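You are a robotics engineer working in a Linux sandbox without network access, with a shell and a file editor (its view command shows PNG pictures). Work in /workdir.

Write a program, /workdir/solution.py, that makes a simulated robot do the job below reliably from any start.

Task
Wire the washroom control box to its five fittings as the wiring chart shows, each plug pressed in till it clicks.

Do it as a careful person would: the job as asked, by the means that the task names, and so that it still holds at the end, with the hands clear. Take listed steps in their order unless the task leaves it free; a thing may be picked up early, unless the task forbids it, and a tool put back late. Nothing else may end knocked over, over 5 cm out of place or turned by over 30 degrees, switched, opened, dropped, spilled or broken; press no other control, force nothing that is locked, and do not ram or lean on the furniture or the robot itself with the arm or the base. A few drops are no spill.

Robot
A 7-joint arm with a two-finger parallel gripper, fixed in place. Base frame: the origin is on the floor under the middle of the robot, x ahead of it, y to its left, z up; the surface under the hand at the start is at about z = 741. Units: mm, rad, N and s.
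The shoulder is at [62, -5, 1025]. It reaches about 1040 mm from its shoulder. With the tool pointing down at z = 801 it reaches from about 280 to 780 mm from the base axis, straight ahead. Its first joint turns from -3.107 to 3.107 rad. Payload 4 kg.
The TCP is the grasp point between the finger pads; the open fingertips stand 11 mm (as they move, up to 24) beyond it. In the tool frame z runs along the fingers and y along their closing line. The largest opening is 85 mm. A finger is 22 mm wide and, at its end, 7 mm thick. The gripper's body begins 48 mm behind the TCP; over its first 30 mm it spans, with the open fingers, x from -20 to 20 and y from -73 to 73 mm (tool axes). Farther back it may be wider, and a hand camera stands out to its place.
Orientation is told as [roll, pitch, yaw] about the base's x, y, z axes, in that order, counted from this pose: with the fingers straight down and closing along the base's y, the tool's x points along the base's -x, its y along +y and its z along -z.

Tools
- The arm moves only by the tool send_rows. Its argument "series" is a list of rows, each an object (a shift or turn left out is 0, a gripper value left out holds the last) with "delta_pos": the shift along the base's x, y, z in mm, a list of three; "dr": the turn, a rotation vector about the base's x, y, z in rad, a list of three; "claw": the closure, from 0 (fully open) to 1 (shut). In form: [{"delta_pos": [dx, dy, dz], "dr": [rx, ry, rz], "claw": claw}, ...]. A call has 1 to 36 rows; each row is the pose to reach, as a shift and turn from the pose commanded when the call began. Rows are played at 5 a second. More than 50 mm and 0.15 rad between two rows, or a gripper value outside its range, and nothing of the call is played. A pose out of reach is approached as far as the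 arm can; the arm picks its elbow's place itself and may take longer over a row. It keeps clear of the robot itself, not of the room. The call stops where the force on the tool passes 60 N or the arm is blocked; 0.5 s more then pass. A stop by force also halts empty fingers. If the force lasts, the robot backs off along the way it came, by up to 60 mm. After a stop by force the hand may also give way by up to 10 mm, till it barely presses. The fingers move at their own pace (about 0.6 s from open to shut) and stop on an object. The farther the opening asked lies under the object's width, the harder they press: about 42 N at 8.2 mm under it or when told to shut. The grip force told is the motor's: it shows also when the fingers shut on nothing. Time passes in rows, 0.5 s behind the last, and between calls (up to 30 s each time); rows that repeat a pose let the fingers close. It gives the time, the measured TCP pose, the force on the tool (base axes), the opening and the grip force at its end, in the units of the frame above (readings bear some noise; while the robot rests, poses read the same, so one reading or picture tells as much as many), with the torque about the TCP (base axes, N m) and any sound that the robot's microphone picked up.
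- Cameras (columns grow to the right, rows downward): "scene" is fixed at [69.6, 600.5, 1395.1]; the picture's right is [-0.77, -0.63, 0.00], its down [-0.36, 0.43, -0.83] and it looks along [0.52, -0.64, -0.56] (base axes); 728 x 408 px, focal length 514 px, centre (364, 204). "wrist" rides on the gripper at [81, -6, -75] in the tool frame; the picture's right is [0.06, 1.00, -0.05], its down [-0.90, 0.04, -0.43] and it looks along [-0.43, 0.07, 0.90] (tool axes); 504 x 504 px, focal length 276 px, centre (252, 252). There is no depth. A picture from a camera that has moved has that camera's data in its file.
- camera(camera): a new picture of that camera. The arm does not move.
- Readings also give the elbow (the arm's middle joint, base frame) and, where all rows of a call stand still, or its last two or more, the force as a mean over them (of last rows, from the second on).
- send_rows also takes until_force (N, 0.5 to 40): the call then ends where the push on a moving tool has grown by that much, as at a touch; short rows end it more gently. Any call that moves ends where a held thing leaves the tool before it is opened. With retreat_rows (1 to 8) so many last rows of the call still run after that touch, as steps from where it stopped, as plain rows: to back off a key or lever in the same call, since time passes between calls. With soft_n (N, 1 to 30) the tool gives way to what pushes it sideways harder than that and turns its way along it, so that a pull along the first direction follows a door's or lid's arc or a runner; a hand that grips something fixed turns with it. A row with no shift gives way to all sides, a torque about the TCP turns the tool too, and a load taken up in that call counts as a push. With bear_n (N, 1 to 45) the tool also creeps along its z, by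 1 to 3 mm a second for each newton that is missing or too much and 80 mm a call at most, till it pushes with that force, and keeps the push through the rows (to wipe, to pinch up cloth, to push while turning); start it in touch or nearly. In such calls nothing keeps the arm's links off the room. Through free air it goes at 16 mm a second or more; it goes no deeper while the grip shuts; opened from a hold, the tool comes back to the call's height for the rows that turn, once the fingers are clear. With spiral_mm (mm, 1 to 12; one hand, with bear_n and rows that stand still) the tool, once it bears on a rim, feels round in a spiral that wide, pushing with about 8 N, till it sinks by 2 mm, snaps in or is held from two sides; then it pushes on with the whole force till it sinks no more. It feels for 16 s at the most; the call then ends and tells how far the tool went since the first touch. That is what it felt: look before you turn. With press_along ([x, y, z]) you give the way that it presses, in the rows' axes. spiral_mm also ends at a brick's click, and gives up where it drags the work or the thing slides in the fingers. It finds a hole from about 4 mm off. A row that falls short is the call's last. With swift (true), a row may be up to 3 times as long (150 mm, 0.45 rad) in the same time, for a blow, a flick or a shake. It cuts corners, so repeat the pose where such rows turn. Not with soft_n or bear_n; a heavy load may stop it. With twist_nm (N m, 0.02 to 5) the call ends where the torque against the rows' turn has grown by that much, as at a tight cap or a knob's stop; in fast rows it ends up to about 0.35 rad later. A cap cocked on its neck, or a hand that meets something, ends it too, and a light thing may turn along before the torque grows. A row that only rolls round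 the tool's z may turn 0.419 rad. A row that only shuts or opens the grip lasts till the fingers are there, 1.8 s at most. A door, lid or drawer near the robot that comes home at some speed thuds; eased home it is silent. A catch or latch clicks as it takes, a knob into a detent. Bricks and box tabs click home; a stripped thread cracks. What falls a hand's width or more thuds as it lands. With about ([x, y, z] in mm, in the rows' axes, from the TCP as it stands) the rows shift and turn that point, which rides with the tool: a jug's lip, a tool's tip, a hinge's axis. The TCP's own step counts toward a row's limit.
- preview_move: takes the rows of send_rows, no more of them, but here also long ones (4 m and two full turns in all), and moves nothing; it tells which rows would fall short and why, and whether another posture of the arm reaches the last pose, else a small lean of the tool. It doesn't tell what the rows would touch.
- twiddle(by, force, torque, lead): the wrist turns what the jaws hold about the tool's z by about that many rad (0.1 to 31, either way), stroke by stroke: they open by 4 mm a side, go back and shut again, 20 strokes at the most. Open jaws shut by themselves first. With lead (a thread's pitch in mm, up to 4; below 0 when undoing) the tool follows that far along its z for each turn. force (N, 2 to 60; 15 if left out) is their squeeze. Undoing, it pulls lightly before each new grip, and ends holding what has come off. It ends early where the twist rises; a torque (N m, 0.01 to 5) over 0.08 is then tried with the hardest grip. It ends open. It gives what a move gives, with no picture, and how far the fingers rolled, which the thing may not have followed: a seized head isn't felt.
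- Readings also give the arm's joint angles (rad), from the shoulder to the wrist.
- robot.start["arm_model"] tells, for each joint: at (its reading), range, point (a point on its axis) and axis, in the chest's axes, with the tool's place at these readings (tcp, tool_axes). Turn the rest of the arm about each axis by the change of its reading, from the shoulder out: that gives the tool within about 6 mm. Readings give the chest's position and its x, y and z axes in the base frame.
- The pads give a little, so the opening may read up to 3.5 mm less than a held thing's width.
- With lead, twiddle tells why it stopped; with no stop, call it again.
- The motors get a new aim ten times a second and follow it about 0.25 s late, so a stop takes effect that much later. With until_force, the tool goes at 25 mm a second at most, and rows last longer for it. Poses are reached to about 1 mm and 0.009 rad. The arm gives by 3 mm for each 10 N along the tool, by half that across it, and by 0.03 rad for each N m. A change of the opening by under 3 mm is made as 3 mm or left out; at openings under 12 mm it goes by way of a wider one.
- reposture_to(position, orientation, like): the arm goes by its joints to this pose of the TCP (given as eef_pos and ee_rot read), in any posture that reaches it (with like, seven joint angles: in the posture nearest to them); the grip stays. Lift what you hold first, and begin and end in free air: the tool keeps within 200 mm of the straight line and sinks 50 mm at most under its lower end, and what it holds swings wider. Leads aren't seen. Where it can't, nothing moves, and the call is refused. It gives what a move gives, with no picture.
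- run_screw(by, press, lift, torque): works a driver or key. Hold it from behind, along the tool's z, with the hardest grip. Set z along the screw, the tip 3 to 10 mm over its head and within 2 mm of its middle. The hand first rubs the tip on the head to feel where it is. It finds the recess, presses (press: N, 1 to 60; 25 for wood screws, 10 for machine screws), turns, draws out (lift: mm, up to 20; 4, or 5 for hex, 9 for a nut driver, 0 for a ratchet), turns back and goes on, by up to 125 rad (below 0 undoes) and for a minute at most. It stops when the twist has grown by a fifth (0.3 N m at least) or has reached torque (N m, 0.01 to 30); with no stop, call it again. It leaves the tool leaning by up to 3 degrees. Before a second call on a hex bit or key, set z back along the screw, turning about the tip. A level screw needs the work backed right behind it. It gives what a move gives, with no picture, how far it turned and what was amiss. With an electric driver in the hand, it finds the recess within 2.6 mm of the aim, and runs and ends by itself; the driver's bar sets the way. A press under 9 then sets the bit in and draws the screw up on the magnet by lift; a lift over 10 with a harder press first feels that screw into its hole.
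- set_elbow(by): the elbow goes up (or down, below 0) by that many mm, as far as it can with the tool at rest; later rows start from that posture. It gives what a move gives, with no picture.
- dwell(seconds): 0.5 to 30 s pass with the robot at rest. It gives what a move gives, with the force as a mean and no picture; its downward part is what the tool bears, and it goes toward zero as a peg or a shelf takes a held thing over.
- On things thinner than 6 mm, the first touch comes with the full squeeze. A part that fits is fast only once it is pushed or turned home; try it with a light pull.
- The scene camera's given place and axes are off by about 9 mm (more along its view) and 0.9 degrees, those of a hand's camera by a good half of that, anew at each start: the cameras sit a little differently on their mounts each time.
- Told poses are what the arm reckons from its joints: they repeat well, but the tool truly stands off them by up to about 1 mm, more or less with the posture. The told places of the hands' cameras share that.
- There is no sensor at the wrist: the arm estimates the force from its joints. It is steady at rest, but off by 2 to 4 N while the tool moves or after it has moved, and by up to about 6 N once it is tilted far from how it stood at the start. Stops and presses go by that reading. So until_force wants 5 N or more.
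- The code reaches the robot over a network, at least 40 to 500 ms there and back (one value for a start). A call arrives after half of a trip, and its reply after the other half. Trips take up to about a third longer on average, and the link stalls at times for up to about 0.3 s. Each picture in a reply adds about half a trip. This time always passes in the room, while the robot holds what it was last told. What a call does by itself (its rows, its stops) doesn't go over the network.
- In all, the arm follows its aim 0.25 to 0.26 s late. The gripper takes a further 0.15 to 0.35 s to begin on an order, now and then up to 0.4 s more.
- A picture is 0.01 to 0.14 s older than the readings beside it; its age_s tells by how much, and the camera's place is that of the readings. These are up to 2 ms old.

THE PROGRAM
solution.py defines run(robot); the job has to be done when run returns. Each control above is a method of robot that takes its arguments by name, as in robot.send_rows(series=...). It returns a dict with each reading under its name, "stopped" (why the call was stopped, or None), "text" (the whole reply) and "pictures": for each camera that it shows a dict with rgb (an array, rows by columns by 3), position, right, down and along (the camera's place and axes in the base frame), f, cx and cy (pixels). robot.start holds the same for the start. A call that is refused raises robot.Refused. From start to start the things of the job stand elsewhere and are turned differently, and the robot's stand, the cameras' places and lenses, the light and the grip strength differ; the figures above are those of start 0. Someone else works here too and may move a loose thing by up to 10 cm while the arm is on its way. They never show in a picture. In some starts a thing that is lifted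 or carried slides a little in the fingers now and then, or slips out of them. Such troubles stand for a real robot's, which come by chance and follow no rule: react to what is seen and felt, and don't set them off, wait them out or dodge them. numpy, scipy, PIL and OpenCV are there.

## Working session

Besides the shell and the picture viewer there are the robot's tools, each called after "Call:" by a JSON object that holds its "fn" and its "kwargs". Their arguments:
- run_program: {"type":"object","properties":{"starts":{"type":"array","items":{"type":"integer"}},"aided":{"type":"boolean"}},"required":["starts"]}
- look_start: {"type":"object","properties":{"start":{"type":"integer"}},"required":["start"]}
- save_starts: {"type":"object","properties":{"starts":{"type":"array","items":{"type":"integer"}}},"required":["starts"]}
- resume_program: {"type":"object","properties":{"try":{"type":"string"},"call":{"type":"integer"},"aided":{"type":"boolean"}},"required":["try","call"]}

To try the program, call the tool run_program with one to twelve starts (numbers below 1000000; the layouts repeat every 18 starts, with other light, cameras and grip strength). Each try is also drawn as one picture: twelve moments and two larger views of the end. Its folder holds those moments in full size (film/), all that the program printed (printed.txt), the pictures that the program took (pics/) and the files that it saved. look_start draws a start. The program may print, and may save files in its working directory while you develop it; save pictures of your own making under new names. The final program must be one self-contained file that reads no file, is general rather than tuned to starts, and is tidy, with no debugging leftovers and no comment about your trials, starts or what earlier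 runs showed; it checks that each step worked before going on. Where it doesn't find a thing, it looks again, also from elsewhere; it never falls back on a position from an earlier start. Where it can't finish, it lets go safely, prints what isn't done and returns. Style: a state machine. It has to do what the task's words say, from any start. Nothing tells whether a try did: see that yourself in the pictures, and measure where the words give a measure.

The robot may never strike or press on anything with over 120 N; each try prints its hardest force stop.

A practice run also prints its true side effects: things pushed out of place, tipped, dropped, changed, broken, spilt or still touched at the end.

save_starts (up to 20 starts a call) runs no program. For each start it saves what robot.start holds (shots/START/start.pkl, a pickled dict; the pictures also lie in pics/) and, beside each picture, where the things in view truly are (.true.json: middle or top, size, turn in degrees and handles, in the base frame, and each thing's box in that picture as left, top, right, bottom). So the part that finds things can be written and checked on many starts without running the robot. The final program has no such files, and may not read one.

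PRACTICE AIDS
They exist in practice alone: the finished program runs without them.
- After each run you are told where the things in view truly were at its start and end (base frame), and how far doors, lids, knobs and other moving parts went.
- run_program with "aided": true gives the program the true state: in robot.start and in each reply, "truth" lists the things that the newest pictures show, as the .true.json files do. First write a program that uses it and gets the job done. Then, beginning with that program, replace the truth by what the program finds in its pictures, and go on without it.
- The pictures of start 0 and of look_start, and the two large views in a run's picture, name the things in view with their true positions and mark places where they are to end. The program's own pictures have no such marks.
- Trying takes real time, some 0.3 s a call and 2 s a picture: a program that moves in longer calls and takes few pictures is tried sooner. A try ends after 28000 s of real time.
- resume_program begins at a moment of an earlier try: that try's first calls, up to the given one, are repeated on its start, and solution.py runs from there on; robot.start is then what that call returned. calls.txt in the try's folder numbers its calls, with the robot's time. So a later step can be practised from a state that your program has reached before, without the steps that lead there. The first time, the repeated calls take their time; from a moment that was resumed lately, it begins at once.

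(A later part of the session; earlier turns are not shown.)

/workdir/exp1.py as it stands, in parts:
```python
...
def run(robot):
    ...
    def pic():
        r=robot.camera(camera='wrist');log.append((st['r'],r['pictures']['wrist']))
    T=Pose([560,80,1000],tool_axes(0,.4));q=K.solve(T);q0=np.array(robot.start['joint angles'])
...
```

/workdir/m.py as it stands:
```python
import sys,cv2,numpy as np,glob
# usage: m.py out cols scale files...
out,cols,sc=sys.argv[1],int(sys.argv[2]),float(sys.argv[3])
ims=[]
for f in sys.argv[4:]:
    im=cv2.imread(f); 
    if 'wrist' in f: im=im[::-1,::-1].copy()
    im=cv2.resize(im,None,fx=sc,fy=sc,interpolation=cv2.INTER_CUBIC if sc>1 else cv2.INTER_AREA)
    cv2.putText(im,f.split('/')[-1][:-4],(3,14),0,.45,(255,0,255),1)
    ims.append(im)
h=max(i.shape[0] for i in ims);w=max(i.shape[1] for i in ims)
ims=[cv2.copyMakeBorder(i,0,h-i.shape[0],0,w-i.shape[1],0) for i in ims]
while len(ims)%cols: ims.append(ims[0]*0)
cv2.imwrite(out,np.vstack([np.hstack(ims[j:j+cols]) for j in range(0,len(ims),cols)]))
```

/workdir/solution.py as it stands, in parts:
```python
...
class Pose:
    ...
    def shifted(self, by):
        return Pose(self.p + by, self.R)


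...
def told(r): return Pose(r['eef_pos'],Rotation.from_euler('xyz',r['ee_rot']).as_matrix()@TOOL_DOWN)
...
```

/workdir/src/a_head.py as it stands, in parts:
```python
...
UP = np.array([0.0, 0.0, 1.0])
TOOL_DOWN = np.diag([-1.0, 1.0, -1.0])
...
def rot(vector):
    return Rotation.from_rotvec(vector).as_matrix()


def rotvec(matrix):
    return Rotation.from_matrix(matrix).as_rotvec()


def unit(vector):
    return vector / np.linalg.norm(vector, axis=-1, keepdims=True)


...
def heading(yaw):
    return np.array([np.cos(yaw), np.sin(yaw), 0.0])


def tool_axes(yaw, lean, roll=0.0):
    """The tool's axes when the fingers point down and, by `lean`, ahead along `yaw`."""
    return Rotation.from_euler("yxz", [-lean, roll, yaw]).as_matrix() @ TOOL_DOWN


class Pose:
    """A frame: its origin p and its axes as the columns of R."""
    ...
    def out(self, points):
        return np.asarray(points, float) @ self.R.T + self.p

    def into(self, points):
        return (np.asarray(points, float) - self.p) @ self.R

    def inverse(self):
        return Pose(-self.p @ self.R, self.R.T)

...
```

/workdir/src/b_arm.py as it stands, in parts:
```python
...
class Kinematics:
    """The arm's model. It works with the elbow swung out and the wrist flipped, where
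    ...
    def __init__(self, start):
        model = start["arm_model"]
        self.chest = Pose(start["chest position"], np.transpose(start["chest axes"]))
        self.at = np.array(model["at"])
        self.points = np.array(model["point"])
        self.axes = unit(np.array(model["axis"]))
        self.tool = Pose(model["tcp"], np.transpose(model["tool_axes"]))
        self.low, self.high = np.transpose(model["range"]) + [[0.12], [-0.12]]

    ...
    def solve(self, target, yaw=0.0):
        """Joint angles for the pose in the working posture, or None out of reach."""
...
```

Call:
{"fn": "run_program", "kwargs": {"starts": [10]}}

```text
start 10: the program ran to its end; ended at 47 s after 28 calls; force stops 0; side effects: none; picture: runs/004_start10/film.png
truly, at the start (base frame, mm): red lead middle [508.0, 174.0, 739.0]; red plug middle [647.0, 215.0, 743.0], turned -93.0 degrees; red plug middle [598.0, 137.0, 743.0], turned -80.0 degrees; green lead middle [506.0, -302.0, 739.0]; green plug middle [635.0, -257.0, 743.0], turned -78.0 degrees; green plug middle [604.0, -325.0, 743.0], turned -81.0 degrees; black lead middle [543.0, -20.0, 739.0]; black plug middle [619.0, -30.0, 748.0], turned -136.0 degrees; black plug middle [668.0, -39.0, 743.0], turned -85.0 degrees; blue lead middle [585.0, 400.0, 739.0]; blue plug middle [722.0, 476.0, 743.0], turned -75.0 degrees; blue plug middle [675.0, 318.0, 743.0], turned -94.0 degrees; yellow lead middle [445.0, -42.0, 739.0]; yellow plug middle [548.0, -29.0, 744.0], turned -129.0 degrees; yellow plug middle [563.0, -113.0, 743.0], turned -117.0 degrees
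truly, at the end (base frame, mm): red lead middle [508.0, 174.0, 739.0]; red plug middle [647.0, 215.0, 743.0], turned -93.0 degrees; red plug middle [598.0, 137.0, 743.0], turned -80.0 degrees; green lead middle [506.0, -302.0, 739.0]; green plug middle [635.0, -257.0, 743.0], turned -78.0 degrees; green plug middle [604.0, -325.0, 743.0], turned -81.0 degrees; black lead middle [543.0, -20.0, 739.0]; black plug middle [619.0, -30.0, 748.0], turned -136.0 degrees; black plug middle [668.0, -39.0, 743.0], turned -85.0 degrees; blue lead middle [585.0, 400.0, 739.0]; blue plug middle [675.0, 318.0, 743.0], turned -94.0 degrees; yellow lead middle [445.0, -42.0, 739.0]; yellow plug middle [548.0, -29.0, 744.0], turned -129.0 degrees; yellow plug middle [563.0, -113.0, 743.0], turned -117.0 degrees; wiring chart middle [943.0, -40.0, 903.0], turned -94.0 degrees
-2.4, 1.1]
go 16.1 None [600.  80. 900.] [ 0.787  0.56   0.838  1.962  2.185 -0.412  0.686] [-0.4 -0.2  0.3] [-0.004 -0.004  0.002] [0.8, -3.6, 3.3]
go 18.5 None [600. 290. 900.] [ 1.253  0.831  1.077  1.658  2.323 -0.653  0.051] [-0.4  0.4  0.3] [ 0.     0.001 -0.002] [-1.1, -2.3, 1.9]
go 20.3 None [ 580.  290. 1000.] [ 1.372  0.71   1.253  1.569  2.485 -0.866 -0.058] [ 0.3 -0.2  0.9] [ 0.    -0.001  0.   ] [-0.1, -2.4, 1.9]
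go 22.9 None [ 600.   80. 1120.] [1.62  0.112 1.471 2.173 2.597 0.147 0.372] [-0.2 -0.8  0.3] [0.004 0.004 0.005] [-0.5, -4.7, 2.8]
go 25.5 None [600.  80. 850.] [ 0.506  0.602  0.459  1.894  2.564 -0.346  0.342] [0.3 0.  0.2] [-0.002  0.    -0.003] [-0.6, -1.2, 2.2]
go 29.0 None [ 500. -250.  850.] [-0.845  0.73  -0.152  1.56   2.78  -0.96   1.951] [0.5 0.2 0.4] [0.001 0.002 0.001] [0.2, -2.4, 1.5]
go 34.3 None [500. 350. 850.] [ 1.442  1.417  1.719  1.293  2.042 -1.571 -1.094] [-0.1 -0.6 -0.4] [-0.002 -0.003 -0.001] [1.3, -2.2, 2.1]
go 37.8 None [620.  80. 850.] [ 0.578  0.658  0.597  1.838  2.374 -0.424  0.504] [-0.7  0.5 -0.6] [ 0.    -0.003  0.002] [0.0, -2.3, 1.6]
go 38.7 None [620.  81. 850.] [ 0.579  0.66   0.597  1.834  2.374 -0.426  0.503] [ 0.   0.  -0.5] [ 0.    -0.003  0.002] [0.0, -2.6, 2.0]
go 39.6 None [620.  82. 850.] [ 0.583  0.661  0.599  1.834  2.375 -0.426  0.499] [ 0.   0.3 -0.4] [ 0.    -0.003  0.002] [0.4, -3.6, 2.2]
go 40.5 None [620.  82. 851.] [ 0.585  0.66   0.602  1.834  2.377 -0.429  0.497] [ 0.   0.4 -0.5] [ 0.    -0.003  0.002] [-0.2, -3.6, 2.0]
go 41.4 None [620.  82. 852.] [ 0.586  0.658  0.604  1.833  2.379 -0.431  0.494] [-0.2  0.5 -0.3] [ 0.    -0.003  0.002] [-0.7, -2.9, 2.3]
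go 42.3 None [620.  82. 852.] [ 0.586  0.658  0.604  1.833  2.379 -0.431  0.496] [-0.2  0.4 -0.4] [ 0.    -0.003  0.002] [-0.7, -2.9, 2.3]
go 43.2 None [620.  82. 852.] [ 0.586  0.658  0.604  1.833  2.379 -0.431  0.496] [-0.2  0.4 -0.4] [ 0.    -0.003  0.002] [-0.7, -2.8, 2.4]
go 44.1 None [620.   81.5 851.5] [ 0.586  0.658  0.604  1.833  2.379 -0.431  0.496] [-0.2  0.9  0.1] [ 0.    -0.003  0.002] [-0.7, -2.9, 2.3]
go 45.0 None [620.  81. 851.] [ 0.583  0.658  0.6    1.836  2.375 -0.428  0.499] [-0.9  0.7 -0.9] [ 0.    -0.003  0.002] [-0.5, -2.4, 2.4]
go 45.9 None [625.  81. 851.] [ 0.579  0.668  0.606  1.815  2.379 -0.442  0.496] [ 0.2  0.1 -0.2] [ 0.    -0.003  0.002] [-1.4, -1.8, 2.0]
go 46.9 None [630.  81. 851.] [ 0.576  0.675  0.607  1.801  2.379 -0.449  0.492] [-0.6  0.2 -0.2] [ 0.    -0.003  0.002] [-0.3, -1.6, 2.3]
```

```bash
cd /workdir; d=$(ls -d runs/* | tail -1); head -18 $d/printed.txt; python3 m.py v/a.png 4 .75 $(ls $d/pics/*wrist.png)
```

```text
rep 9.9 None [ 1.007  0.396  1.1    1.815  2.639 -0.78   0.285] [ 1.     0.391  1.093  1.817  2.641 -0.775  0.283] [ 0.4 -0.2  0.3] [ 0.003 -0.003 -0.003]
go 12.1 None [ 580. -130. 1000.] [ 0.316  0.374  0.89   1.817  2.36  -0.768  0.969] [-0.3  0.  -0.6] [0.006 0.004 0.001] [0.6, -3.6, 1.1]
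go 13.9 None [ 600. -130.  900.] [ 0.147  0.541  0.67   1.911  2.037 -0.564  1.278] [-0.5 -0.5 -0.1] [-0.002  0.001  0.001] [-0.2, -2.4, 1.1]
go 16.1 None [600.  80. 900.] [ 0.787  0.56   0.838  1.962  2.185 -0.412  0.686] [-0.4 -0.2  0.3] [-0.004 -0.004  0.002] [0.8, -3.6, 3.3]
go 18.5 None [600. 290. 900.] [ 1.253  0.831  1.077  1.658  2.323 -0.653  0.051] [-0.4  0.4  0.3] [ 0.     0.001 -0.002] [-1.1, -2.3, 1.9]
go 20.3 None [ 580.  290. 1000.] [ 1.372  0.71   1.253  1.569  2.485 -0.866 -0.058] [ 0.3 -0.2  0.9] [ 0.    -0.001  0.   ] [-0.1, -2.4, 1.9]
go 22.9 None [ 600.   80. 1120.] [1.62  0.112 1.471 2.173 2.597 0.147 0.372] [-0.2 -0.8  0.3] [0.004 0.004 0.005] [-0.5, -4.7, 2.8]
go 25.5 None [600.  80. 850.] [ 0.506  0.602  0.459  1.894  2.564 -0.346  0.342] [0.3 0.  0.2] [-0.002  0.    -0.003] [-0.6, -1.2, 2.2]
go 29.0 None [ 500. -250.  850.] [-0.845  0.73  -0.152  1.56   2.78  -0.96   1.951] [0.5 0.2 0.4] [0.001 0.002 0.001] [0.2, -2.4, 1.5]
go 34.3 None [500. 350. 850.] [ 1.442  1.417  1.719  1.293  2.042 -1.571 -1.094] [-0.1 -0.6 -0.4] [-0.002 -0.003 -0.001] [1.3, -2.2, 2.1]
go 37.8 None [620.  80. 850.] [ 0.578  0.658  0.597  1.838  2.374 -0.424  0.504] [-0.7  0.5 -0.6] [ 0.    -0.003  0.002] [0.0, -2.3, 1.6]
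go 38.7 None [620.  81. 850.] [ 0.579  0.66   0.597  1.834  2.374 -0.426  0.503] [ 0.   0.  -0.5] [ 0.    -0.003  0.002] [0.0, -2.6, 2.0]
go 39.6 None [620.  82. 850.] [ 0.583  0.661  0.599  1.834  2.375 -0.426  0.499] [ 0.   0.3 -0.4] [ 0.    -0.003  0.002] [0.4, -3.6, 2.2]
go 40.5 None [620.  82. 851.] [ 0.585  0.66   0.602  1.834  2.377 -0.429  0.497] [ 0.   0.4 -0.5] [ 0.    -0.003  0.002] [-0.2, -3.6, 2.0]
go 41.4 None [620.  82. 852.] [ 0.586  0.658  0.604  1.833  2.379 -0.431  0.494] [-0.2  0.5 -0.3] [ 0.    -0.003  0.002] [-0.7, -2.9, 2.3]
go 42.3 None [620.  82. 852.] [ 0.586  0.658  0.604  1.833  2.379 -0.431  0.496] [-0.2  0.4 -0.4] [ 0.    -0.003  0.002] [-0.7, -2.9, 2.3]
go 43.2 None [620.  82. 852.] [ 0.586  0.658  0.604  1.833  2.379 -0.431  0.496] [-0.2  0.4 -0.4] [ 0.    -0.003  0.002] [-0.7, -2.8, 2.4]
go 44.1 None [620.   81.5 851.5] [ 0.586  0.658  0.604  1.833  2.379 -0.431  0.496] [-0.2  0.9  0.1] [ 0.    -0.003  0.002] [-0.7, -2.9, 2.3]
```

View /workdir/v/a.png

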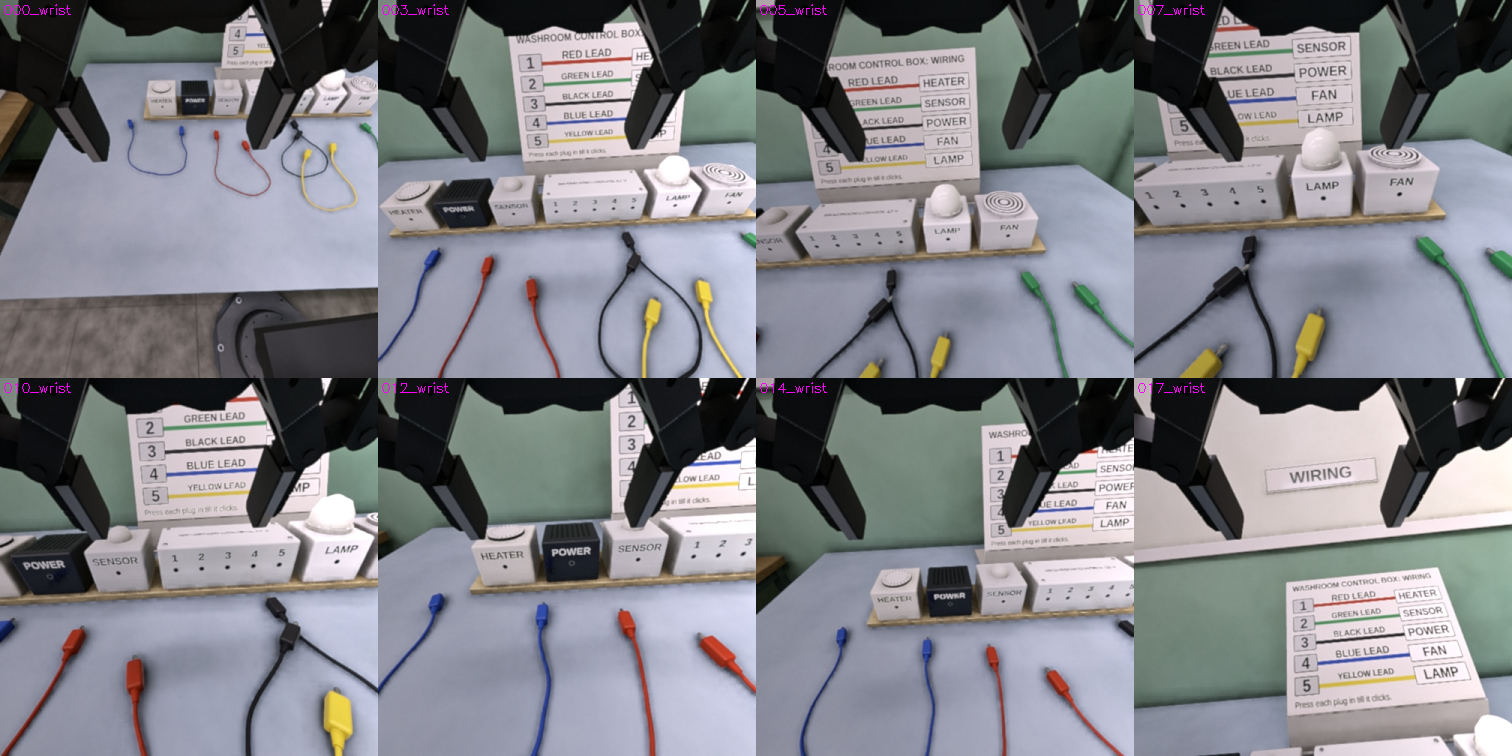

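```bash
cd /workdir && cat >> src/b_arm.py <<'E'

class Arm:
    """Moves the tool and keeps the latest readings."""

    def __init__(self, robot):
        self.robot = robot
        self.kinematics = Kinematics(robot.start)
        self.reading = robot.start
        self.aim = self.pose
        self.sounds = ""

    @property
    def pose(self):
        turn = Rotation.from_euler("xyz", self.reading["ee_rot"]).as_matrix()
        return Pose(self.reading["eef_pos"], turn @ TOOL_DOWN)

    @property
    def force(self):
        return np.array(self.reading["ft_force"], float)

    @property
    def opening(self):
        return self.reading["gripper_width"]

    def joints_for(self, target):
        return self.kinematics.solve(target, np.arctan2(-target.R[0, 1], target.R[1, 1]))

    def play(self, poses, opening=None, **options):
        """Plays one row for each pose. Returns why the arm stopped early, or None."""
        for first in range(0, len(poses), 36):
            part = poses[first:first + 36]
            rows = [{"delta_pos": (pose.p - self.aim.p).tolist(),
                     "dr": rotvec(pose.R @ self.aim.R.T).tolist()} for pose in part]
            if opening is not None:
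                for row in rows:
                    row["claw"] = float(np.clip(1 - opening / 85.0, 0, 1))
            self.reading = self.robot.send_rows(series=rows, **options)
            stopped = self.reading["stopped"]
            astray = np.linalg.norm(self.pose.p - part[-1].p) > 15
            self.aim = self.pose if stopped or astray or "bear_n" in options else part[-1]
            if stopped:
                return stopped
        return None

    def path(self, targets, step=40.0):
        """Poses along straight lines through the targets, `step` mm apart at most."""
        poses, last = [], self.aim
        for target in targets:
            shift, turn = target.p - last.p, rotvec(target.R @ last.R.T)
            count = int(max(np.linalg.norm(shift) / step, np.linalg.norm(turn) / 0.13)) + 1
            poses += [Pose(last.p + shift * k, rot(turn * k) @ last.R)
                      for k in np.arange(1, count + 1) / count]
            last = target
        return poses

    def move(self, *targets, step=40.0, rest=0, opening=None, **options):
        poses = self.path(targets, step)
        return self.play(poses + poses[-1:] * rest, opening, **options)

    def swing(self, target):
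        """Goes to a pose in free air and ends in the working posture. Tells if it got there."""
        joints = self.joints_for(target)
        if joints is None:
            return False
        angles = Rotation.from_matrix(target.R @ TOOL_DOWN).as_euler("xyz")
        try:
            self.reading = self.robot.reposture_to(
                position=target.p.tolist(), orientation=angles.tolist(), like=joints.tolist())
        except self.robot.Refused:
            return False
        self.aim = self.pose if self.reading["stopped"] else target
        return not self.reading["stopped"]

E
cat > src/c_cam.py <<'E'

# ---------------------------------------------------------------- the hand camera

def tip_reach(opening):
    """How far the fingertips stand beyond the TCP at this opening."""
    return np.sqrt(57.2 ** 2 - (opening / 2 - 4.9) ** 2) - 32.1


def box_corners(low, high):
    return np.array(list(itertools.product(*zip(low, high))), float)


class Camera:
    """The wrist camera. `error` is the true camera frame within the told one."""

    def __init__(self, robot, arm):
        self.robot, self.arm = robot, arm
        self.error = Pose(np.zeros(3), np.eye(3))
        self.mount = arm.pose.inverse() @ View(self, robot.start["pictures"]["wrist"], 85).told

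    def shoot(self):
        picture = self.robot.camera(camera="wrist")["pictures"]["wrist"]
        return View(self, picture, self.arm.opening)

    def aimed(self, point, yaw, dip, distance):
        """The tool's pose from which the camera looks at the point, `dip` below level."""
        along = self.mount.R[:, 2]
        axes = tool_axes(yaw, np.pi / 2 - dip - np.arctan2(-along[0], along[2]))
        return Pose(point - axes @ (along * distance + self.mount.p), axes)


class View:
    """One picture of the wrist camera."""

    def __init__(self, camera, picture, opening):
        self.camera, self.opening = camera, opening
        self.rgb = np.asarray(picture["rgb"], np.uint8)
        self.told = Pose(picture["position"],
                         np.transpose([picture[key] for key in ("right", "down", "along")]))
        self.f = picture["f"]
        self.centre = np.array([picture["cx"], picture["cy"]]) - 0.5

    @property
    def pose(self):
        return self.told @ self.camera.error

    @property
    def tool(self):
        return self.told @ self.camera.mount.inverse()

    @property
    def grey(self):
        return self.rgb.astype(np.float32).mean(axis=2)

    def project(self, points):
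        local = self.pose.into(points)
        return self.centre + self.f * local[..., :2] / np.maximum(local[..., 2:], 1.0)

    def rays(self, pixels):
        flat = (np.asarray(pixels, float) - self.centre) / self.f
        return unit(np.concatenate([flat, np.ones_like(flat[..., :1])], -1)) @ self.pose.R.T

    def on_level(self, pixels, height):
        rays, origin = self.rays(pixels), self.pose.p
        return origin + rays * ((height - origin[2]) / np.minimum(rays[..., 2:], -1e-3))

    def paint(self, mask, points, value=1):
        """Fills the outline of a convex body, given by its corners."""
        pixels = np.clip(self.project(points), -4000, 4000)
        cv2.fillConvexPoly(mask, cv2.convexHull(np.round(pixels * 8).astype(np.int32)),
                           value, shift=3)

    def clear(self, margin=3.0):
        """1 where the hand does not hide the room, else 0."""
        mask = np.ones(self.rgb.shape[:2], np.uint8)
        gap, tip = self.opening / 2, tip_reach(self.opening)
        parts = [((-11, gap, tip - 45), (11, gap + 8, tip)),
                 ((-8, gap, tip - 60), (8, gap + 15, tip - 8)),
                 ((-18, gap - 12, -90), (18, gap + 32, tip - 40)),
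                 ((-38, -45, -110), (38, 45, -55))]
        for (low, high), side in itertools.product(parts, (1, -1)):
            corners = box_corners(np.subtract(low, margin), np.add(high, margin))
            self.paint(mask, self.tool.out(corners * [1, side, 1]), 0)
        return mask


def sample(image, pixels):
    """The image at a two-dimensional array of pixel places; 0 outside it."""
    places = np.clip(pixels, -99, 9999).astype(np.float32)
    return cv2.remap(image.astype(np.float32), places[..., 0], places[..., 1], cv2.INTER_LINEAR)


def grid(origin, across, down, columns, rows):
    return origin + np.multiply.outer(rows, down)[:, None] + np.multiply.outer(columns, across)

E
cat > src/d_sock.py <<'E'

# ---------------------------------------------------------------- sockets

def dark_spots(view):
    """Pixels of small dark spots that stand alone on an even, pale ground."""
    grey, clear = view.grey, view.clear(6)
    circle = np.array([heading(angle)[:2] for angle in np.arange(16) * np.pi / 8])
    spots = []
    for size in (4.0, 2.8, 2.0, 1.4):
        smooth = cv2.GaussianBlur(grey, (0, 0), size)
        depth = 1 - smooth / (cv2.GaussianBlur(grey, (0, 0), 2 * size) + 8)
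        peaks = (depth == ndimage.maximum_filter(depth, 5)) & (depth > 0.15) & (clear > 0)
        pixels = np.argwhere(peaks)[:, ::-1].astype(float)[:20000]
        if not len(pixels):
            continue
        calm = cv2.GaussianBlur(grey, (0, 0), 0.7)
        ring = sample(calm, pixels[:, None] + circle * (2.3 * size + 1.5))
        core = sample(calm, pixels[:, None] + circle * 0.5 * size).mean(axis=1)
        alone = (ring.min(1) > 0.75 * ring.max(1)) & (core < 0.62 * ring.min(1) - 8)
        for pixel in pixels[alone]:
            if all(np.linalg.norm(pixel - other) > 5 for other in spots):
                spots.append(pixel)
    return np.array(spots).reshape(-1, 2)


def find_socket_row(views, heights):
    """The level line along which dark spots of several views meet, as a frame with x into
    the faces and y along the row; None if there is none."""
    spots = [dark_spots(view) for view in views]
    owner = np.concatenate([np.full(len(found), k) for k, found in enumerate(spots)])
    best, row = 6.0, None
    for height in heights if len(owner) else ():
        points = np.vstack([view.on_level(found, height) for view, found in zip(views, spots)])
        pairs = cKDTree(points).query_pairs(8.0, output_type="ndarray")
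        pairs = pairs[owner[pairs[:, 0]] != owner[pairs[:, 1]]]
        if len(pairs) < 6:
            continue
        weight = np.exp(-np.sum((points[pairs[:, 0]] - points[pairs[:, 1]]) ** 2, 1) / 40)
        middles = points[pairs].mean(axis=1)
        for yaw in np.arange(-0.7, 0.7, 0.01):
            depth = middles @ heading(yaw)
            near = np.abs(depth[:, None] - depth) < 5
            votes = near @ weight
            members = middles[near[votes.argmax()]]
            if votes.max() > best and np.ptp(members[:, 1]) > 200:
                best, row = votes.max(), members
    return None if row is None else row_frame(row)


def row_frame(points):
    slope = np.polyfit(points[:, 1], points[:, 0], 1)[0]
    return Pose(points.mean(axis=0), rot(-np.arctan(slope) * UP))


def socket_likeness(view, row, origin, half_width, half_height, step):
    """How well a bore in a metal ring explains the picture, over a patch of the row's plane.
    Returns the patch's points and a score from 0 to 1 for each."""
    reach = int(round(7.0 / step))
    columns, rows = (np.arange(-count, count + 1) * step for count in
                     (int(half_width / step) + reach, int(half_height / step) + reach))
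    points = grid(origin, row.R[:, 1], UP, columns, rows)
    pixels = view.project(points)
    patch = sample(view.grey, pixels).astype(float)
    radius = np.hypot(*np.mgrid[-reach:reach + 1, -reach:reach + 1]) * step
    inside = radius <= 7.0
    blur = 0.8 * np.clip(view.pose.into(origin)[2], 100, 350) / view.f
    ring, bore = (1 / (1 + np.exp(1.7 * (radius[inside] - edge) / blur)) for edge in (3.7, 2.8))
    basis, triangle = np.linalg.qr(np.transpose([np.ones_like(ring), ring, bore]))
    parts = []
    for column in (basis * np.sign(np.diag(triangle))).T:
        kernel = np.zeros(radius.shape)
        kernel[inside] = column
        parts.append(cv2.filter2D(patch, -1, kernel))
    spread = cv2.filter2D(patch ** 2, -1, inside.astype(float)) - parts[0] ** 2
    on_pale = np.minimum(parts[1], 0) ** 2 + np.minimum(parts[2], 0) ** 2
    on_dark = np.maximum(0.45 * parts[1] - 0.89 * parts[2], 0) ** 2
    score = np.maximum(on_pale, on_dark) / (spread + 6.0 * inside.sum())
    seen = ndimage.minimum_filter(sample(view.clear(1.5), pixels), int(10 / step)) > 0.99
    keep = (slice(reach, -reach),) * 2
    return points[keep], np.where(seen, score, np.nan)[keep]


def list_sockets(views, row):
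    """Rough places of all sockets along the row, from left to right."""
    profiles = []
    for view in views:
        points, score = socket_likeness(view, row, row.p, 600, 5, 0.5)
        line = points[len(points) // 2]
        near = np.linalg.norm(line - view.pose.p, axis=1) < 450
        profiles.append(ndimage.maximum_filter1d(np.nan_to_num(score).max(axis=0) * near, 9))
    profile = ndimage.gaussian_filter1d(np.sort(profiles, axis=0)[-2:].mean(axis=0), 4)
    peaks = np.flatnonzero((profile == ndimage.maximum_filter1d(profile, 91)) & (profile > 0.45))
    return line[np.sort(peaks[np.argsort(-profile[peaks])[:10]])[::-1]]


def spot_socket(view, row, guess, reach):
    """Where the view shows the socket near `guess`, as a point of the row's plane, or None."""
    points, score = socket_likeness(view, row, guess, reach, reach, 0.25)
    if not np.nan_to_num(score).max() > 0.5:
        return None
    i, j = np.unravel_index(np.nanargmax(score), score.shape)
    around = np.pad(score, 1, constant_values=np.nan)[i:i + 3, j:j + 3]
    if np.isnan(around).any():
        return None
    up, left = (0.125 * (a - c) / min(a - 2 * b + c, -1e-9) for a, b, c in (around[:, 1], around[1]))
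    return points[i, j] + up * UP + left * row.R[:, 1]

E
cat > lib.py <<'E'
import glob,pickle,numpy as np
np.set_printoptions(precision=2,suppress=True,linewidth=200)
exec(''.join(open(f).read() for f in sorted(glob.glob('/workdir/src/*.py'))))
class Fake:
    def __init__(s,start): s.start=start
def cam_for(start):
    r=Fake(start);a=Arm(r);return Camera(r,a)
E
cat > t4.py <<'E'
from lib import *
import time
cam=cam_for(pickle.load(open('shots/10/start.pkl','rb')))
V=[View(cam,p,85) for r,p in pickle.load(open('runs/004_start10/log.pkl','rb'))][:6]
cam0=cam_for(pickle.load(open('shots/0/start.pkl','rb')))
V0=[View(cam0,l['pictures']['wrist'],85) for l in pickle.load(open('runs/003_start0/log.pkl','rb'))][:6]
for W in (V,V0):
    t=time.time();row=find_socket_row(W,np.arange(720,860,2.));print(time.time()-t,[len(dark_spots(v)) for v in W],row.p,rotvec(row.R))
    S=list_sockets(W,row);print(row.into(S)[:,1],time.time()-t)
    for v in W: print([None if (x:=spot_socket(v,row,s,6)) is None else tuple((row.into(x)-row.into(s))[1:].round(1).tolist()) for s in S])
    print(time.time()-t)
ims=[]
for v in (V[0],V[4],V0[2]):
    im=v.rgb[:,:,::-1].copy();im[v.clear(3)==0,2]=150
    for p in dark_spots(v): cv2.circle(im,tuple(p.astype(int)),8,(0,0,255))
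    ims.append(im[::-1,::-1])
cv2.imwrite('v/a.png',np.hstack(ims))
E
python3 t4.py
```

```text
0.20685696601867676 [7, 8, 7, 7, 5, 7] [718.58  27.67 788.  ] [ 0.    0.   -0.07]
[ 344.5  244.   144.    62.    25.   -12.5  -49.5  -86.5 -169.  -273.5] 0.5558643341064453
[(-0.2, -0.6), (-1.1, -0.3), (-0.3, 0.5), (-1.2, 1.0), (-1.2, 1.2), (-0.7, 1.5), (-0.7, 1.8), (-0.5, 1.9), (0.2, 2.4), (1.4, 3.1)]
[None, None, (2.9, -4.9), (1.0, -4.4), (0.6, -4.1), (0.6, -3.8), (0.3, -3.5), (-0.1, -3.3), (-0.4, -2.7), (-0.4, -1.8)]
[None, None, None, (3.0, -3.9), (2.4, -3.7), (2.2, -3.4), (1.6, -3.2), (1.1, -3.0), (0.4, -2.4), (-0.1, -1.8)]
[None, (0.4, -0.7), (0.2, -0.1), (-1.2, 0.3), (-1.4, 0.5), (-1.1, 0.8), (-1.1, 1.0), (-1.2, 1.2), (-0.9, 1.6), None]
[(0.1, 0.4), (-0.3, 1.0), (0.0, 1.5), (-0.7, 1.9), (-0.6, 2.1), (0.2, 2.3), None, None, None, None]
[(-0.0, 0.6), (-0.3, 1.5), (0.4, 1.7), (-0.3, 2.2), (-0.2, 2.4), (0.6, 2.8), (0.8, 2.9), (1.1, 3.1), None, None]
0.999415397644043
0.17217326164245605 [7, 6, 4, 2, 1, 1] [688.8   -0.74 784.  ] [0.   0.   0.03]
[ 367.5  168.    89.    49.5   12.   -27.   -66.  -145.5 -246. ] 0.517322301864624
[None, (2.1, -3.3), (0.4, -2.8), (1.0, -2.6), (-0.3, -2.2), (-0.2, -2.0), (-0.1, -1.8), (-0.3, -1.5), None]
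[None, (-2.0, 2.4), (-2.3, 2.8), (-1.0, 3.0), (-1.7, 3.3), (-1.0, 3.5), (-0.3, 4.7), None, None]
[None, None, (1.2, -1.0), None, (0.2, -0.4), (0.3, -0.2), (0.4, 0.1), (0.2, 0.6), None]
[None, None, None, None, (0.7, -0.4), (0.5, -0.2), None, None, None]
[(-0.2, 0.0), None, None, None, None, None, None, None, None]
[None, None, None, None, None, None, None, None, (-0.0, -0.8)]
0.9144566059112549
```

View /workdir/v/a.png

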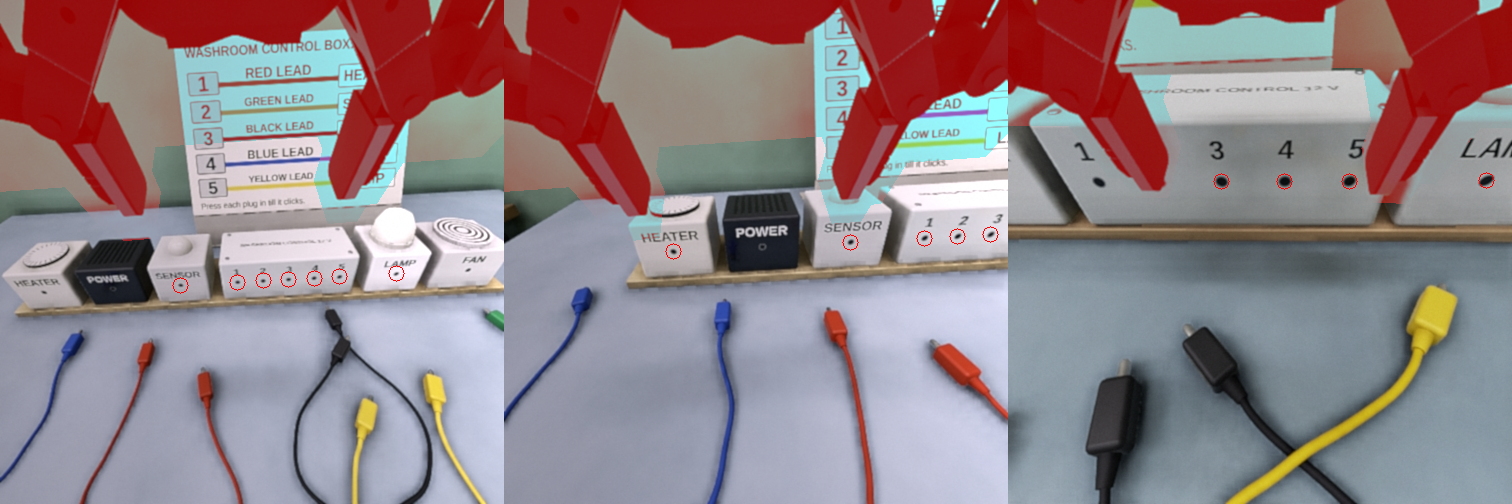

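```bash
cd /workdir && cat > exp2.py <<'E'

import pickle
def run(robot):
    np.set_printoptions(precision=3,suppress=True,linewidth=200)
    out=open('out.txt','w')
    def P(*a): print(*a,file=out,flush=True)
    arm=Arm(robot);cam=Camera(robot,arm);log=[]
    def shot(tag):
        p=robot.camera(camera='wrist')['pictures']['wrist'];log.append((tag,p,{k:v for k,v in arm.reading.items() if k!='pictures'}));return View(cam,p,arm.opening)
    V=[]
    for k,(y,dip,d) in enumerate(((-130,.95,400),(-130,.6,300),(80,.6,300),(290,.6,300),(290,.95,400))):
        T=cam.aimed(np.array([715,y,790.]),0,dip,d)
        P(arm.swing(T),arm.reading['time_s'],T.p);V.append(shot('wide'))
    row=find_socket_row(V,np.arange(720,860,2.));S=list_sockets(V,row);P(row.p,rotvec(row.R),S)
    yaw=rotvec(row.R)[2]
    for pt,dy,dip in ((S[1],0,.55),(S[2],-.6,.7),(S[5],-.6,.45),(S[5],0,.78),(S[5],.6,.45),(S[7],.6,.7),(S[8],0,.55)):
        T=cam.aimed(pt,yaw+dy,dip,230);P(arm.swing(T),arm.reading['time_s'],T.p);shot('near')
    T=cam.aimed(S[5]+row.R[:,0]*230+UP*230,yaw,.45,480);P(arm.swing(T),arm.reading['time_s'],T.p);shot('chart')
    mid=(S[0]+S[-1])/2
    for y in (-270,0,270):
        T=cam.aimed(mid+row.R@[-90,y,-44],yaw,1.12,350);P(arm.swing(T),arm.reading['time_s'],T.p);shot('table')
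    z=S[5][2]-44
    for lean,op in ((.4,85),(.4,30),(.4,15),(.4,0),(0,0)):
        R=tool_axes(0,lean);low=R@[11 if lean else 0,0,tip_reach(op)]
        T=Pose(np.array([345,-130,z])-low,R)
        P(arm.swing(T.shifted(UP*60)));arm.move(T.shifted(UP*60),opening=op,rest=3);shot('finger')
        if op==85: continue
        arm.move(T.shifted(UP*10));f0=arm.force
        s=arm.move(T.shifted(-UP*12),step=1.,until_force=6);P(lean,op,arm.opening,s,arm.pose.p,arm.pose.out([11 if lean else 0,0,tip_reach(op)]),f0,arm.force)
        if op==30: P(arm.reading['text'])
        for k in range(3):
            arm.move(arm.aim.shifted(UP*1.));P('   ',arm.pose.out([11 if lean else 0,0,tip_reach(op)]),arm.force)
        arm.move(T.shifted(UP*60));P(arm.pose.p-arm.aim.p)
    pickle.dump((robot.start,log),open('log.pkl','wb'))
E
cat src/*.py exp2.py > solution.py
```

```text
(no output)
```

Call:
{"fn": "run_program", "kwargs": {"starts": [0], "aided": true}}

```text
start 0: the program crashed; ended at 94 s after 40 calls; force stops 0; side effects: none; picture: runs/005_start0/film.png
truly, at the start (base frame, mm): red lead middle [435.0, 155.0, 744.0]; red plug middle [549.0, 147.0, 749.0], turned -114.0 degrees; red plug middle [542.0, 100.0, 749.0], turned -107.0 degrees; green lead middle [506.0, -312.0, 744.0]; green plug middle [588.0, -277.0, 749.0], turned -95.0 degrees; green plug middle [649.0, -317.0, 749.0], turned -65.0 degrees; black lead middle [481.0, -20.0, 744.0]; black plug middle [567.0, 42.0, 749.0], turned -77.0 degrees; black plug middle [594.0, 5.0, 749.0], turned -44.0 degrees; blue lead middle [497.0, 271.0, 744.0]; blue plug middle [589.0, 333.0, 749.0], turned -55.0 degrees; blue plug middle [609.0, 304.0, 749.0], turned -63.0 degrees; yellow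 lead middle [489.0, -45.0, 746.0]; yellow plug middle [624.0, -109.0, 749.0], turned -123.0 degrees; yellow plug middle [513.0, -145.0, 749.0], turned -153.0 degrees
truly, at the end (base frame, mm): red lead middle [435.0, 155.0, 744.0]; red plug middle [549.0, 147.0, 749.0], turned -114.0 degrees; red plug middle [542.0, 100.0, 749.0], turned -107.0 degrees; green lead middle [506.0, -312.0, 744.0]; green plug middle [588.0, -277.0, 749.0], turned -95.0 degrees; green plug middle [649.0, -317.0, 749.0], turned -65.0 degrees; black lead middle [481.0, -20.0, 744.0]; black plug middle [567.0, 42.0, 749.0], turned -77.0 degrees; black plug middle [594.0, 5.0, 749.0], turned -44.0 degrees; blue lead middle [497.0, 271.0, 744.0]; blue plug middle [589.0, 333.0, 749.0], turned -55.0 degrees; blue plug middle [609.0, 304.0, 749.0], turned -63.0 degrees; yellow lead middle [489.0, -45.0, 746.0]; yellow plug middle [624.0, -109.0, 749.0], turned -123.0 degrees; yellow plug middle [513.0, -145.0, 749.0], turned -153.0 degrees
Traceback (most recent call last):
  File "solution.py", line 413, in run
    s=arm.move(T.shifted(-UP*12),step=1.,until_force=6);P(lean,op,arm.opening,s,arm.pose.p,arm.pose.out([11 if lean else 0,0,tip_reach(op)]),f0,arm.force)
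  File "solution.py", line 167, in move
    return self.play(poses + poses[-1:] * rest, opening, **options)
           ~~~~~~~~~^^^^^^^^^^^^^^^^^^^^^^^^^^^^^^^^^^^^^^^^^^^^^^^
  File "solution.py", line 146, in play
    self.reading = self.robot.send_rows(series=rows, **options)
                   ~~~~~~~~~~~~~~~~~~~~^^^^^^^^^^^^^^^^^^^^^^^^
Refused: row 1 steps farther than a row can; nothing moved
```

```bash
cd /workdir; d=$(ls -d runs/* | tail -1); cat $d/out.txt | grep -v chest; python3 m.py v/a.png 6 .5 $(ls $d/pics/*wrist.png | tail -n +2 | head -18)
```

```text
True 12.2 [ 573.842 -151.46  1054.789]
True 16.2 [ 573.943 -144.67   934.002]
True 20.0 [573.943  65.33  934.002]
True 24.1 [573.943 275.33  934.002]
True 28.5 [ 573.842  268.54  1054.789]
[686.041  26.574 786.   ] [0.    0.    0.032] [[ 675.096  364.397  786.   ]
 [ 678.318  264.949  786.   ]
 [ 681.524  166.001  786.   ]
 [ 684.082   87.042  786.   ]
 [ 685.313   49.062  786.   ]
 [ 686.543   11.082  786.   ]
 [ 687.79   -27.398  786.   ]
 [ 689.021  -65.378  786.   ]
 [ 691.579 -144.336  786.   ]
 [ 694.931 -247.782  786.   ]]
True 33.9 [590.143 252.17  886.27 ]
True 38.7 [615.007 196.651 898.376]
True 42.3 [598.486  55.466 876.93 ]
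True 47.3 [623.547  -0.881 903.815]
True 52.9 [613.268 -54.907 876.93 ]
True 56.1 [ 636.351 -116.268  898.376]
True 59.2 [ 603.404 -157.115  886.27 ]
True 65.2 [ 594.772  -18.797 1215.415]
True 69.2 [ 531.834 -234.872  981.955]
True 72.8 [523.09   34.987 981.955]
True 76.3 [514.347 304.845 981.955]
False
False
```

View /workdir/v/a.png

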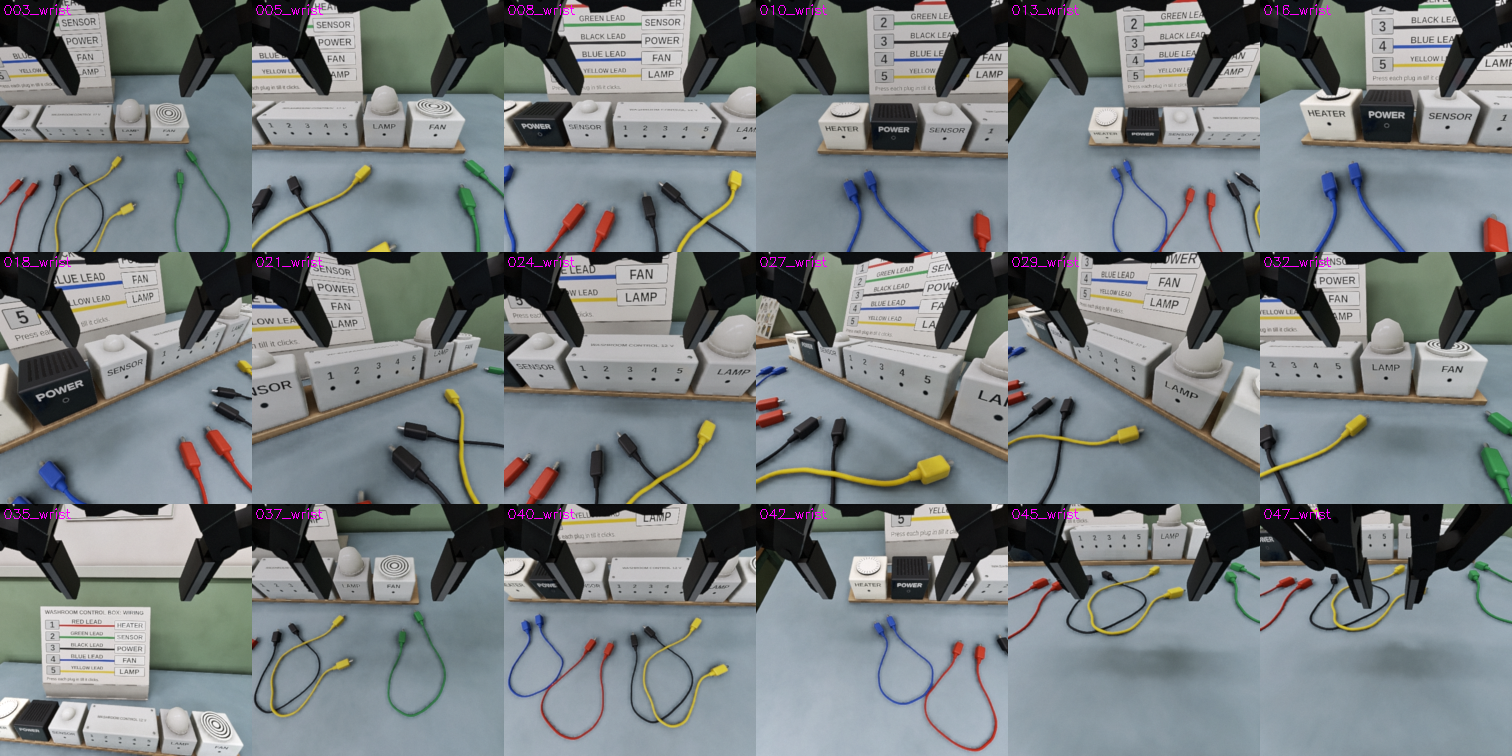

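```bash
cd /workdir && python3 - <<'E'
s=open('src/b_arm.py').read()
s=s.replace('''            stopped = self.reading["stopped"]
            astray = np.linalg.norm(self.pose.p - part[-1].p) > 15
            self.aim = self.pose if stopped or astray or "bear_n" in options else part[-1]
''','''            stopped = self.reading["stopped"]
            if not stopped and np.linalg.norm(self.pose.p - part[-1].p) > 15:
                stopped = "fell short"
            self.aim = self.pose if stopped or "bear_n" in options else part[-1]
''')
open('src/b_arm.py','w').write(s)
s=open('exp2.py').read()
s=s.replace("[345,-130,z]","[520,-210,z]")
open('exp2.py','w').write(s)
E
cat >> src/d_sock.py <<'E'


def calibrate(camera, views, row, sockets):
    """Adjusts the camera's mounting error and the sockets' places to all their sightings.
    Returns the places, and for each the number of views that agree with it."""
    for reach in (9.0, 3.0):
        sightings = [(v, s, view.project(point))
                     for v, view in enumerate(views) for s, socket in enumerate(sockets)
                     if unit(socket - view.pose.p) @ row.R[:, 0] > 0.4
                     and (point := spot_socket(view, row, socket, reach)) is not None]
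        if len(sightings) < 2 * len(sockets):
            return sockets, np.zeros(len(sockets))
        by, of, pixels = (np.array(column) for column in zip(*sightings))
        origins = np.array([view.told.p for view in views])[by]
        axes = np.array([view.told.R for view in views])[by]

        def misfit(x):
            error = Pose(x[:3], rot(x[3:6] / 300))
            places, sway = np.split(x[6:].reshape(-1, 3), [len(sockets)])
            local = error.into(np.einsum("ni,nij->nj", places[of] - origins - sway[by], axes))
            seen = views[0].centre + views[0].f * local[:, :2] / local[:, 2:]
            return np.r_[(seen - pixels).ravel() / 0.25, sway.ravel() / 0.4, x[:6] / 4]

        fit = least_squares(misfit, np.r_[np.zeros(6), sockets.ravel(), np.zeros(3 * len(views))],
                            loss="soft_l1", f_scale=2.0, max_nfev=60)
        camera.error = Pose(fit.x[:3], rot(fit.x[3:6] / 300))
        sockets = fit.x[6:6 + sockets.size].reshape(-1, 3)
        row = row_frame(sockets)
    agree = np.linalg.norm(fit.fun[:pixels.size].reshape(-1, 2), axis=1) < 5
    calibrate.fit=fit
    return sockets, np.bincount(of[agree], minlength=len(sockets))

E
cat src/*.py exp2.py > solution.py
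cat > t5.py <<'E'
from lib import *
import time,sys
for d in sys.argv[1:]:
    start,log=pickle.load(open(d+'/log.pkl','rb'));cam=cam_for(start)
    V=[View(cam,p,85) for t,p,r in log if t in('wide','near')]
    row=find_socket_row(V[:5],np.arange(720,860,2.));S=list_sockets(V[:5],row);t=time.time()
    S,n=calibrate(cam,V,row,S);row=row_frame(S);f=calibrate.fit
    print(d,time.time()-t,n,cam.error.p,rotvec(cam.error.R)*1000,'rms px',np.std(f.fun[:2*n.sum()])*.25);print(row.p,rotvec(row.R));print(row.into(S).T);print(f.x[36:].reshape(-1,3).T)
    print(np.sqrt(np.diag(np.linalg.inv(f.jac.T@f.jac)))[:9])
E
```

```text
(no output)
```

Call:
{"fn": "run_program", "kwargs": {"starts": [0], "aided": true}}

```text
start 0: the program ran to its end; ended at 148 s after 71 calls; force stops 0; side effects: none; picture: runs/006_start0/film.png
truly, at the start (base frame, mm): red lead middle [435.0, 155.0, 744.0]; red plug middle [549.0, 147.0, 749.0], turned -114.0 degrees; red plug middle [542.0, 100.0, 749.0], turned -107.0 degrees; green lead middle [506.0, -312.0, 744.0]; green plug middle [588.0, -277.0, 749.0], turned -95.0 degrees; green plug middle [649.0, -317.0, 749.0], turned -65.0 degrees; black lead middle [481.0, -20.0, 744.0]; black plug middle [567.0, 42.0, 749.0], turned -77.0 degrees; black plug middle [594.0, 5.0, 749.0], turned -44.0 degrees; blue lead middle [497.0, 271.0, 744.0]; blue plug middle [589.0, 333.0, 749.0], turned -55.0 degrees; blue plug middle [609.0, 304.0, 749.0], turned -63.0 degrees; yellow lead middle [489.0, -45.0, 746.0]; yellow plug middle [624.0, -109.0, 749.0], turned -123.0 degrees; yellow plug middle [513.0, -145.0, 749.0], turned -153.0 degrees
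truly, at the end (base frame, mm): red lead middle [435.0, 155.0, 744.0]; red plug middle [549.0, 147.0, 749.0], turned -114.0 degrees; red plug middle [542.0, 100.0, 749.0], turned -107.0 degrees; green lead middle [506.0, -312.0, 744.0]; green plug middle [588.0, -277.0, 749.0], turned -95.0 degrees; green plug middle [649.0, -317.0, 749.0], turned -65.0 degrees; black lead middle [481.0, -20.0, 744.0]; black plug middle [567.0, 42.0, 749.0], turned -77.0 degrees; black plug middle [594.0, 5.0, 749.0], turned -44.0 degrees; blue lead middle [497.0, 271.0, 744.0]; blue plug middle [589.0, 333.0, 749.0], turned -55.0 degrees; blue plug middle [609.0, 304.0, 749.0], turned -63.0 degrees; yellow lead middle [489.0, -45.0, 746.0]; yellow plug middle [624.0, -109.0, 749.0], turned -123.0 degrees; yellow plug middle [513.0, -145.0, 749.0], turned -153.0 degrees
```

```bash
cd /workdir; d=$(ls -d runs/* | tail -1); tail -n +28 $d/out.txt | grep -v chest; python3 t5.py $d
```

```text
True
0.4 30 29.7 stopped in row 15: the force on the tool changed by as much as was asked; the commanded pose now lies on the row's line, as far along as the tool got [ 520.5 -210.6  767.3] [ 519.846 -210.55   740.724] [-0.8  1.4 -0.9] [-0.5  0.8  0.9]
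time_s: 96.1
eef_pos: [520.5, -210.6, 767.3]
ee_rot: [0.002, -0.402, -0.002]
ft_force: [-0.5, 0.8, 0.9]
wrist_torque: [0.0, -0.13, -0.07]
gripper_width: 29.7
grasp_force: 0.1
joint angles: [0.054, 0.92, 0.932, 2.044, 1.506, -0.874, 1.936]
elbow: [397.8, 10.0, 1276.0]
joints allow a turn about the tool's z of: [4.887, -1.047]
stopped in row 15: the force on the tool changed by as much as was asked; the commanded pose now lies on the row's line, as far along as the tool got
    [ 519.746 -210.452  741.924] [-1.5  0.7 -0.2]
    [ 519.846 -210.452  742.824] [-1.2  0.9  0. ]
    [ 519.946 -210.552  743.824] [-1.1  0.8  0. ]
[-0.107  0.7    0.026]
True
0.4 15 14.7 stopped in row 15: the force on the tool changed by as much as was asked; the commanded pose now lies on the row's line, as far along as the tool got [ 519.9 -210.5  768.2] [ 519.574 -210.449  740.852] [ 0.1 -0.1  1.5] [-1.1  1.8  1.9]
    [ 519.774 -210.35   741.352] [-1.2  1.5  1.8]
    [ 519.974 -210.45   742.752] [-1.9  1.5 -0.2]
    [ 519.974 -210.35   743.752] [-0.6  0.6 -0.2]
[-0.28   0.5    0.652]
True
0.4 0 0.0 stopped in row 16: the force on the tool changed by as much as was asked; the commanded pose now lies on the row's line, as far along as the tool got [ 520.  -209.8  767.6] [ 519.588 -209.749  740.391] [0.3 0.4 0.4] [-0.8  0.6  1.5]
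    [ 519.788 -209.95   741.391] [-1.1  0.8  0.9]
    [ 519.688 -209.95   742.691] [-1.3  0.6  1.5]
    [ 519.488 -209.85   743.591] [-0.2  0.5  0.3]
[-0.039  0.    -0.009]
True
0 0 0.0 stopped in row 17: the force on the tool changed by as much as was asked; the commanded pose now lies on the row's line, as far along as the tool got [ 520.  -210.4  765.4] [ 520.05 -210.4   740.51] [-0.2  0.4  1.4] [ 0.5 -0.3  1.6]
    [ 519.75 -209.5   741.91] [0.1 1.  1.4]
    [ 519.45 -209.6   742.71] [1.1 0.  1.9]
    [ 519.55 -209.8   743.71] [-0.1 -0.4  0.5]
[-0.6   0.3   0.61]
runs/006_start0 1.8312368392944336 [ 3  4  9 10  9  9  9  9  8  4] [-1.99  1.97 -4.22] [-1.76 -0.27  9.13] rms px 0.04189021622747305
[683.75  43.5  790.38] [0.   0.   0.03]
[[  -0.02    0.09   -0.03   -0.03   -0.06    0.03    0.     -0.01   -0.05    0.06]
 [ 319.33  219.44  120.46   41.07    2.89  -35.34  -73.54 -111.72 -189.91 -292.68]
 [  -0.09   -0.11   -0.04    0.01    0.      0.04    0.05    0.06    0.1    -0.03]]
[[-0.06  0.19 -0.    0.04 -0.01 -0.12  0.02 -0.19  0.15  0.05 -0.09  0.02]
 [ 0.24 -0.07 -0.03 -0.01  0.32 -0.18  0.04 -0.12 -0.01 -0.25  0.04  0.05]
 [-0.03 -0.11  0.17  0.01 -0.06 -0.08 -0.23 -0.34  0.13  0.36  0.1   0.08]]
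[0.49 0.82 0.6  0.28 0.29 0.24 0.76 0.61 1.06]
```

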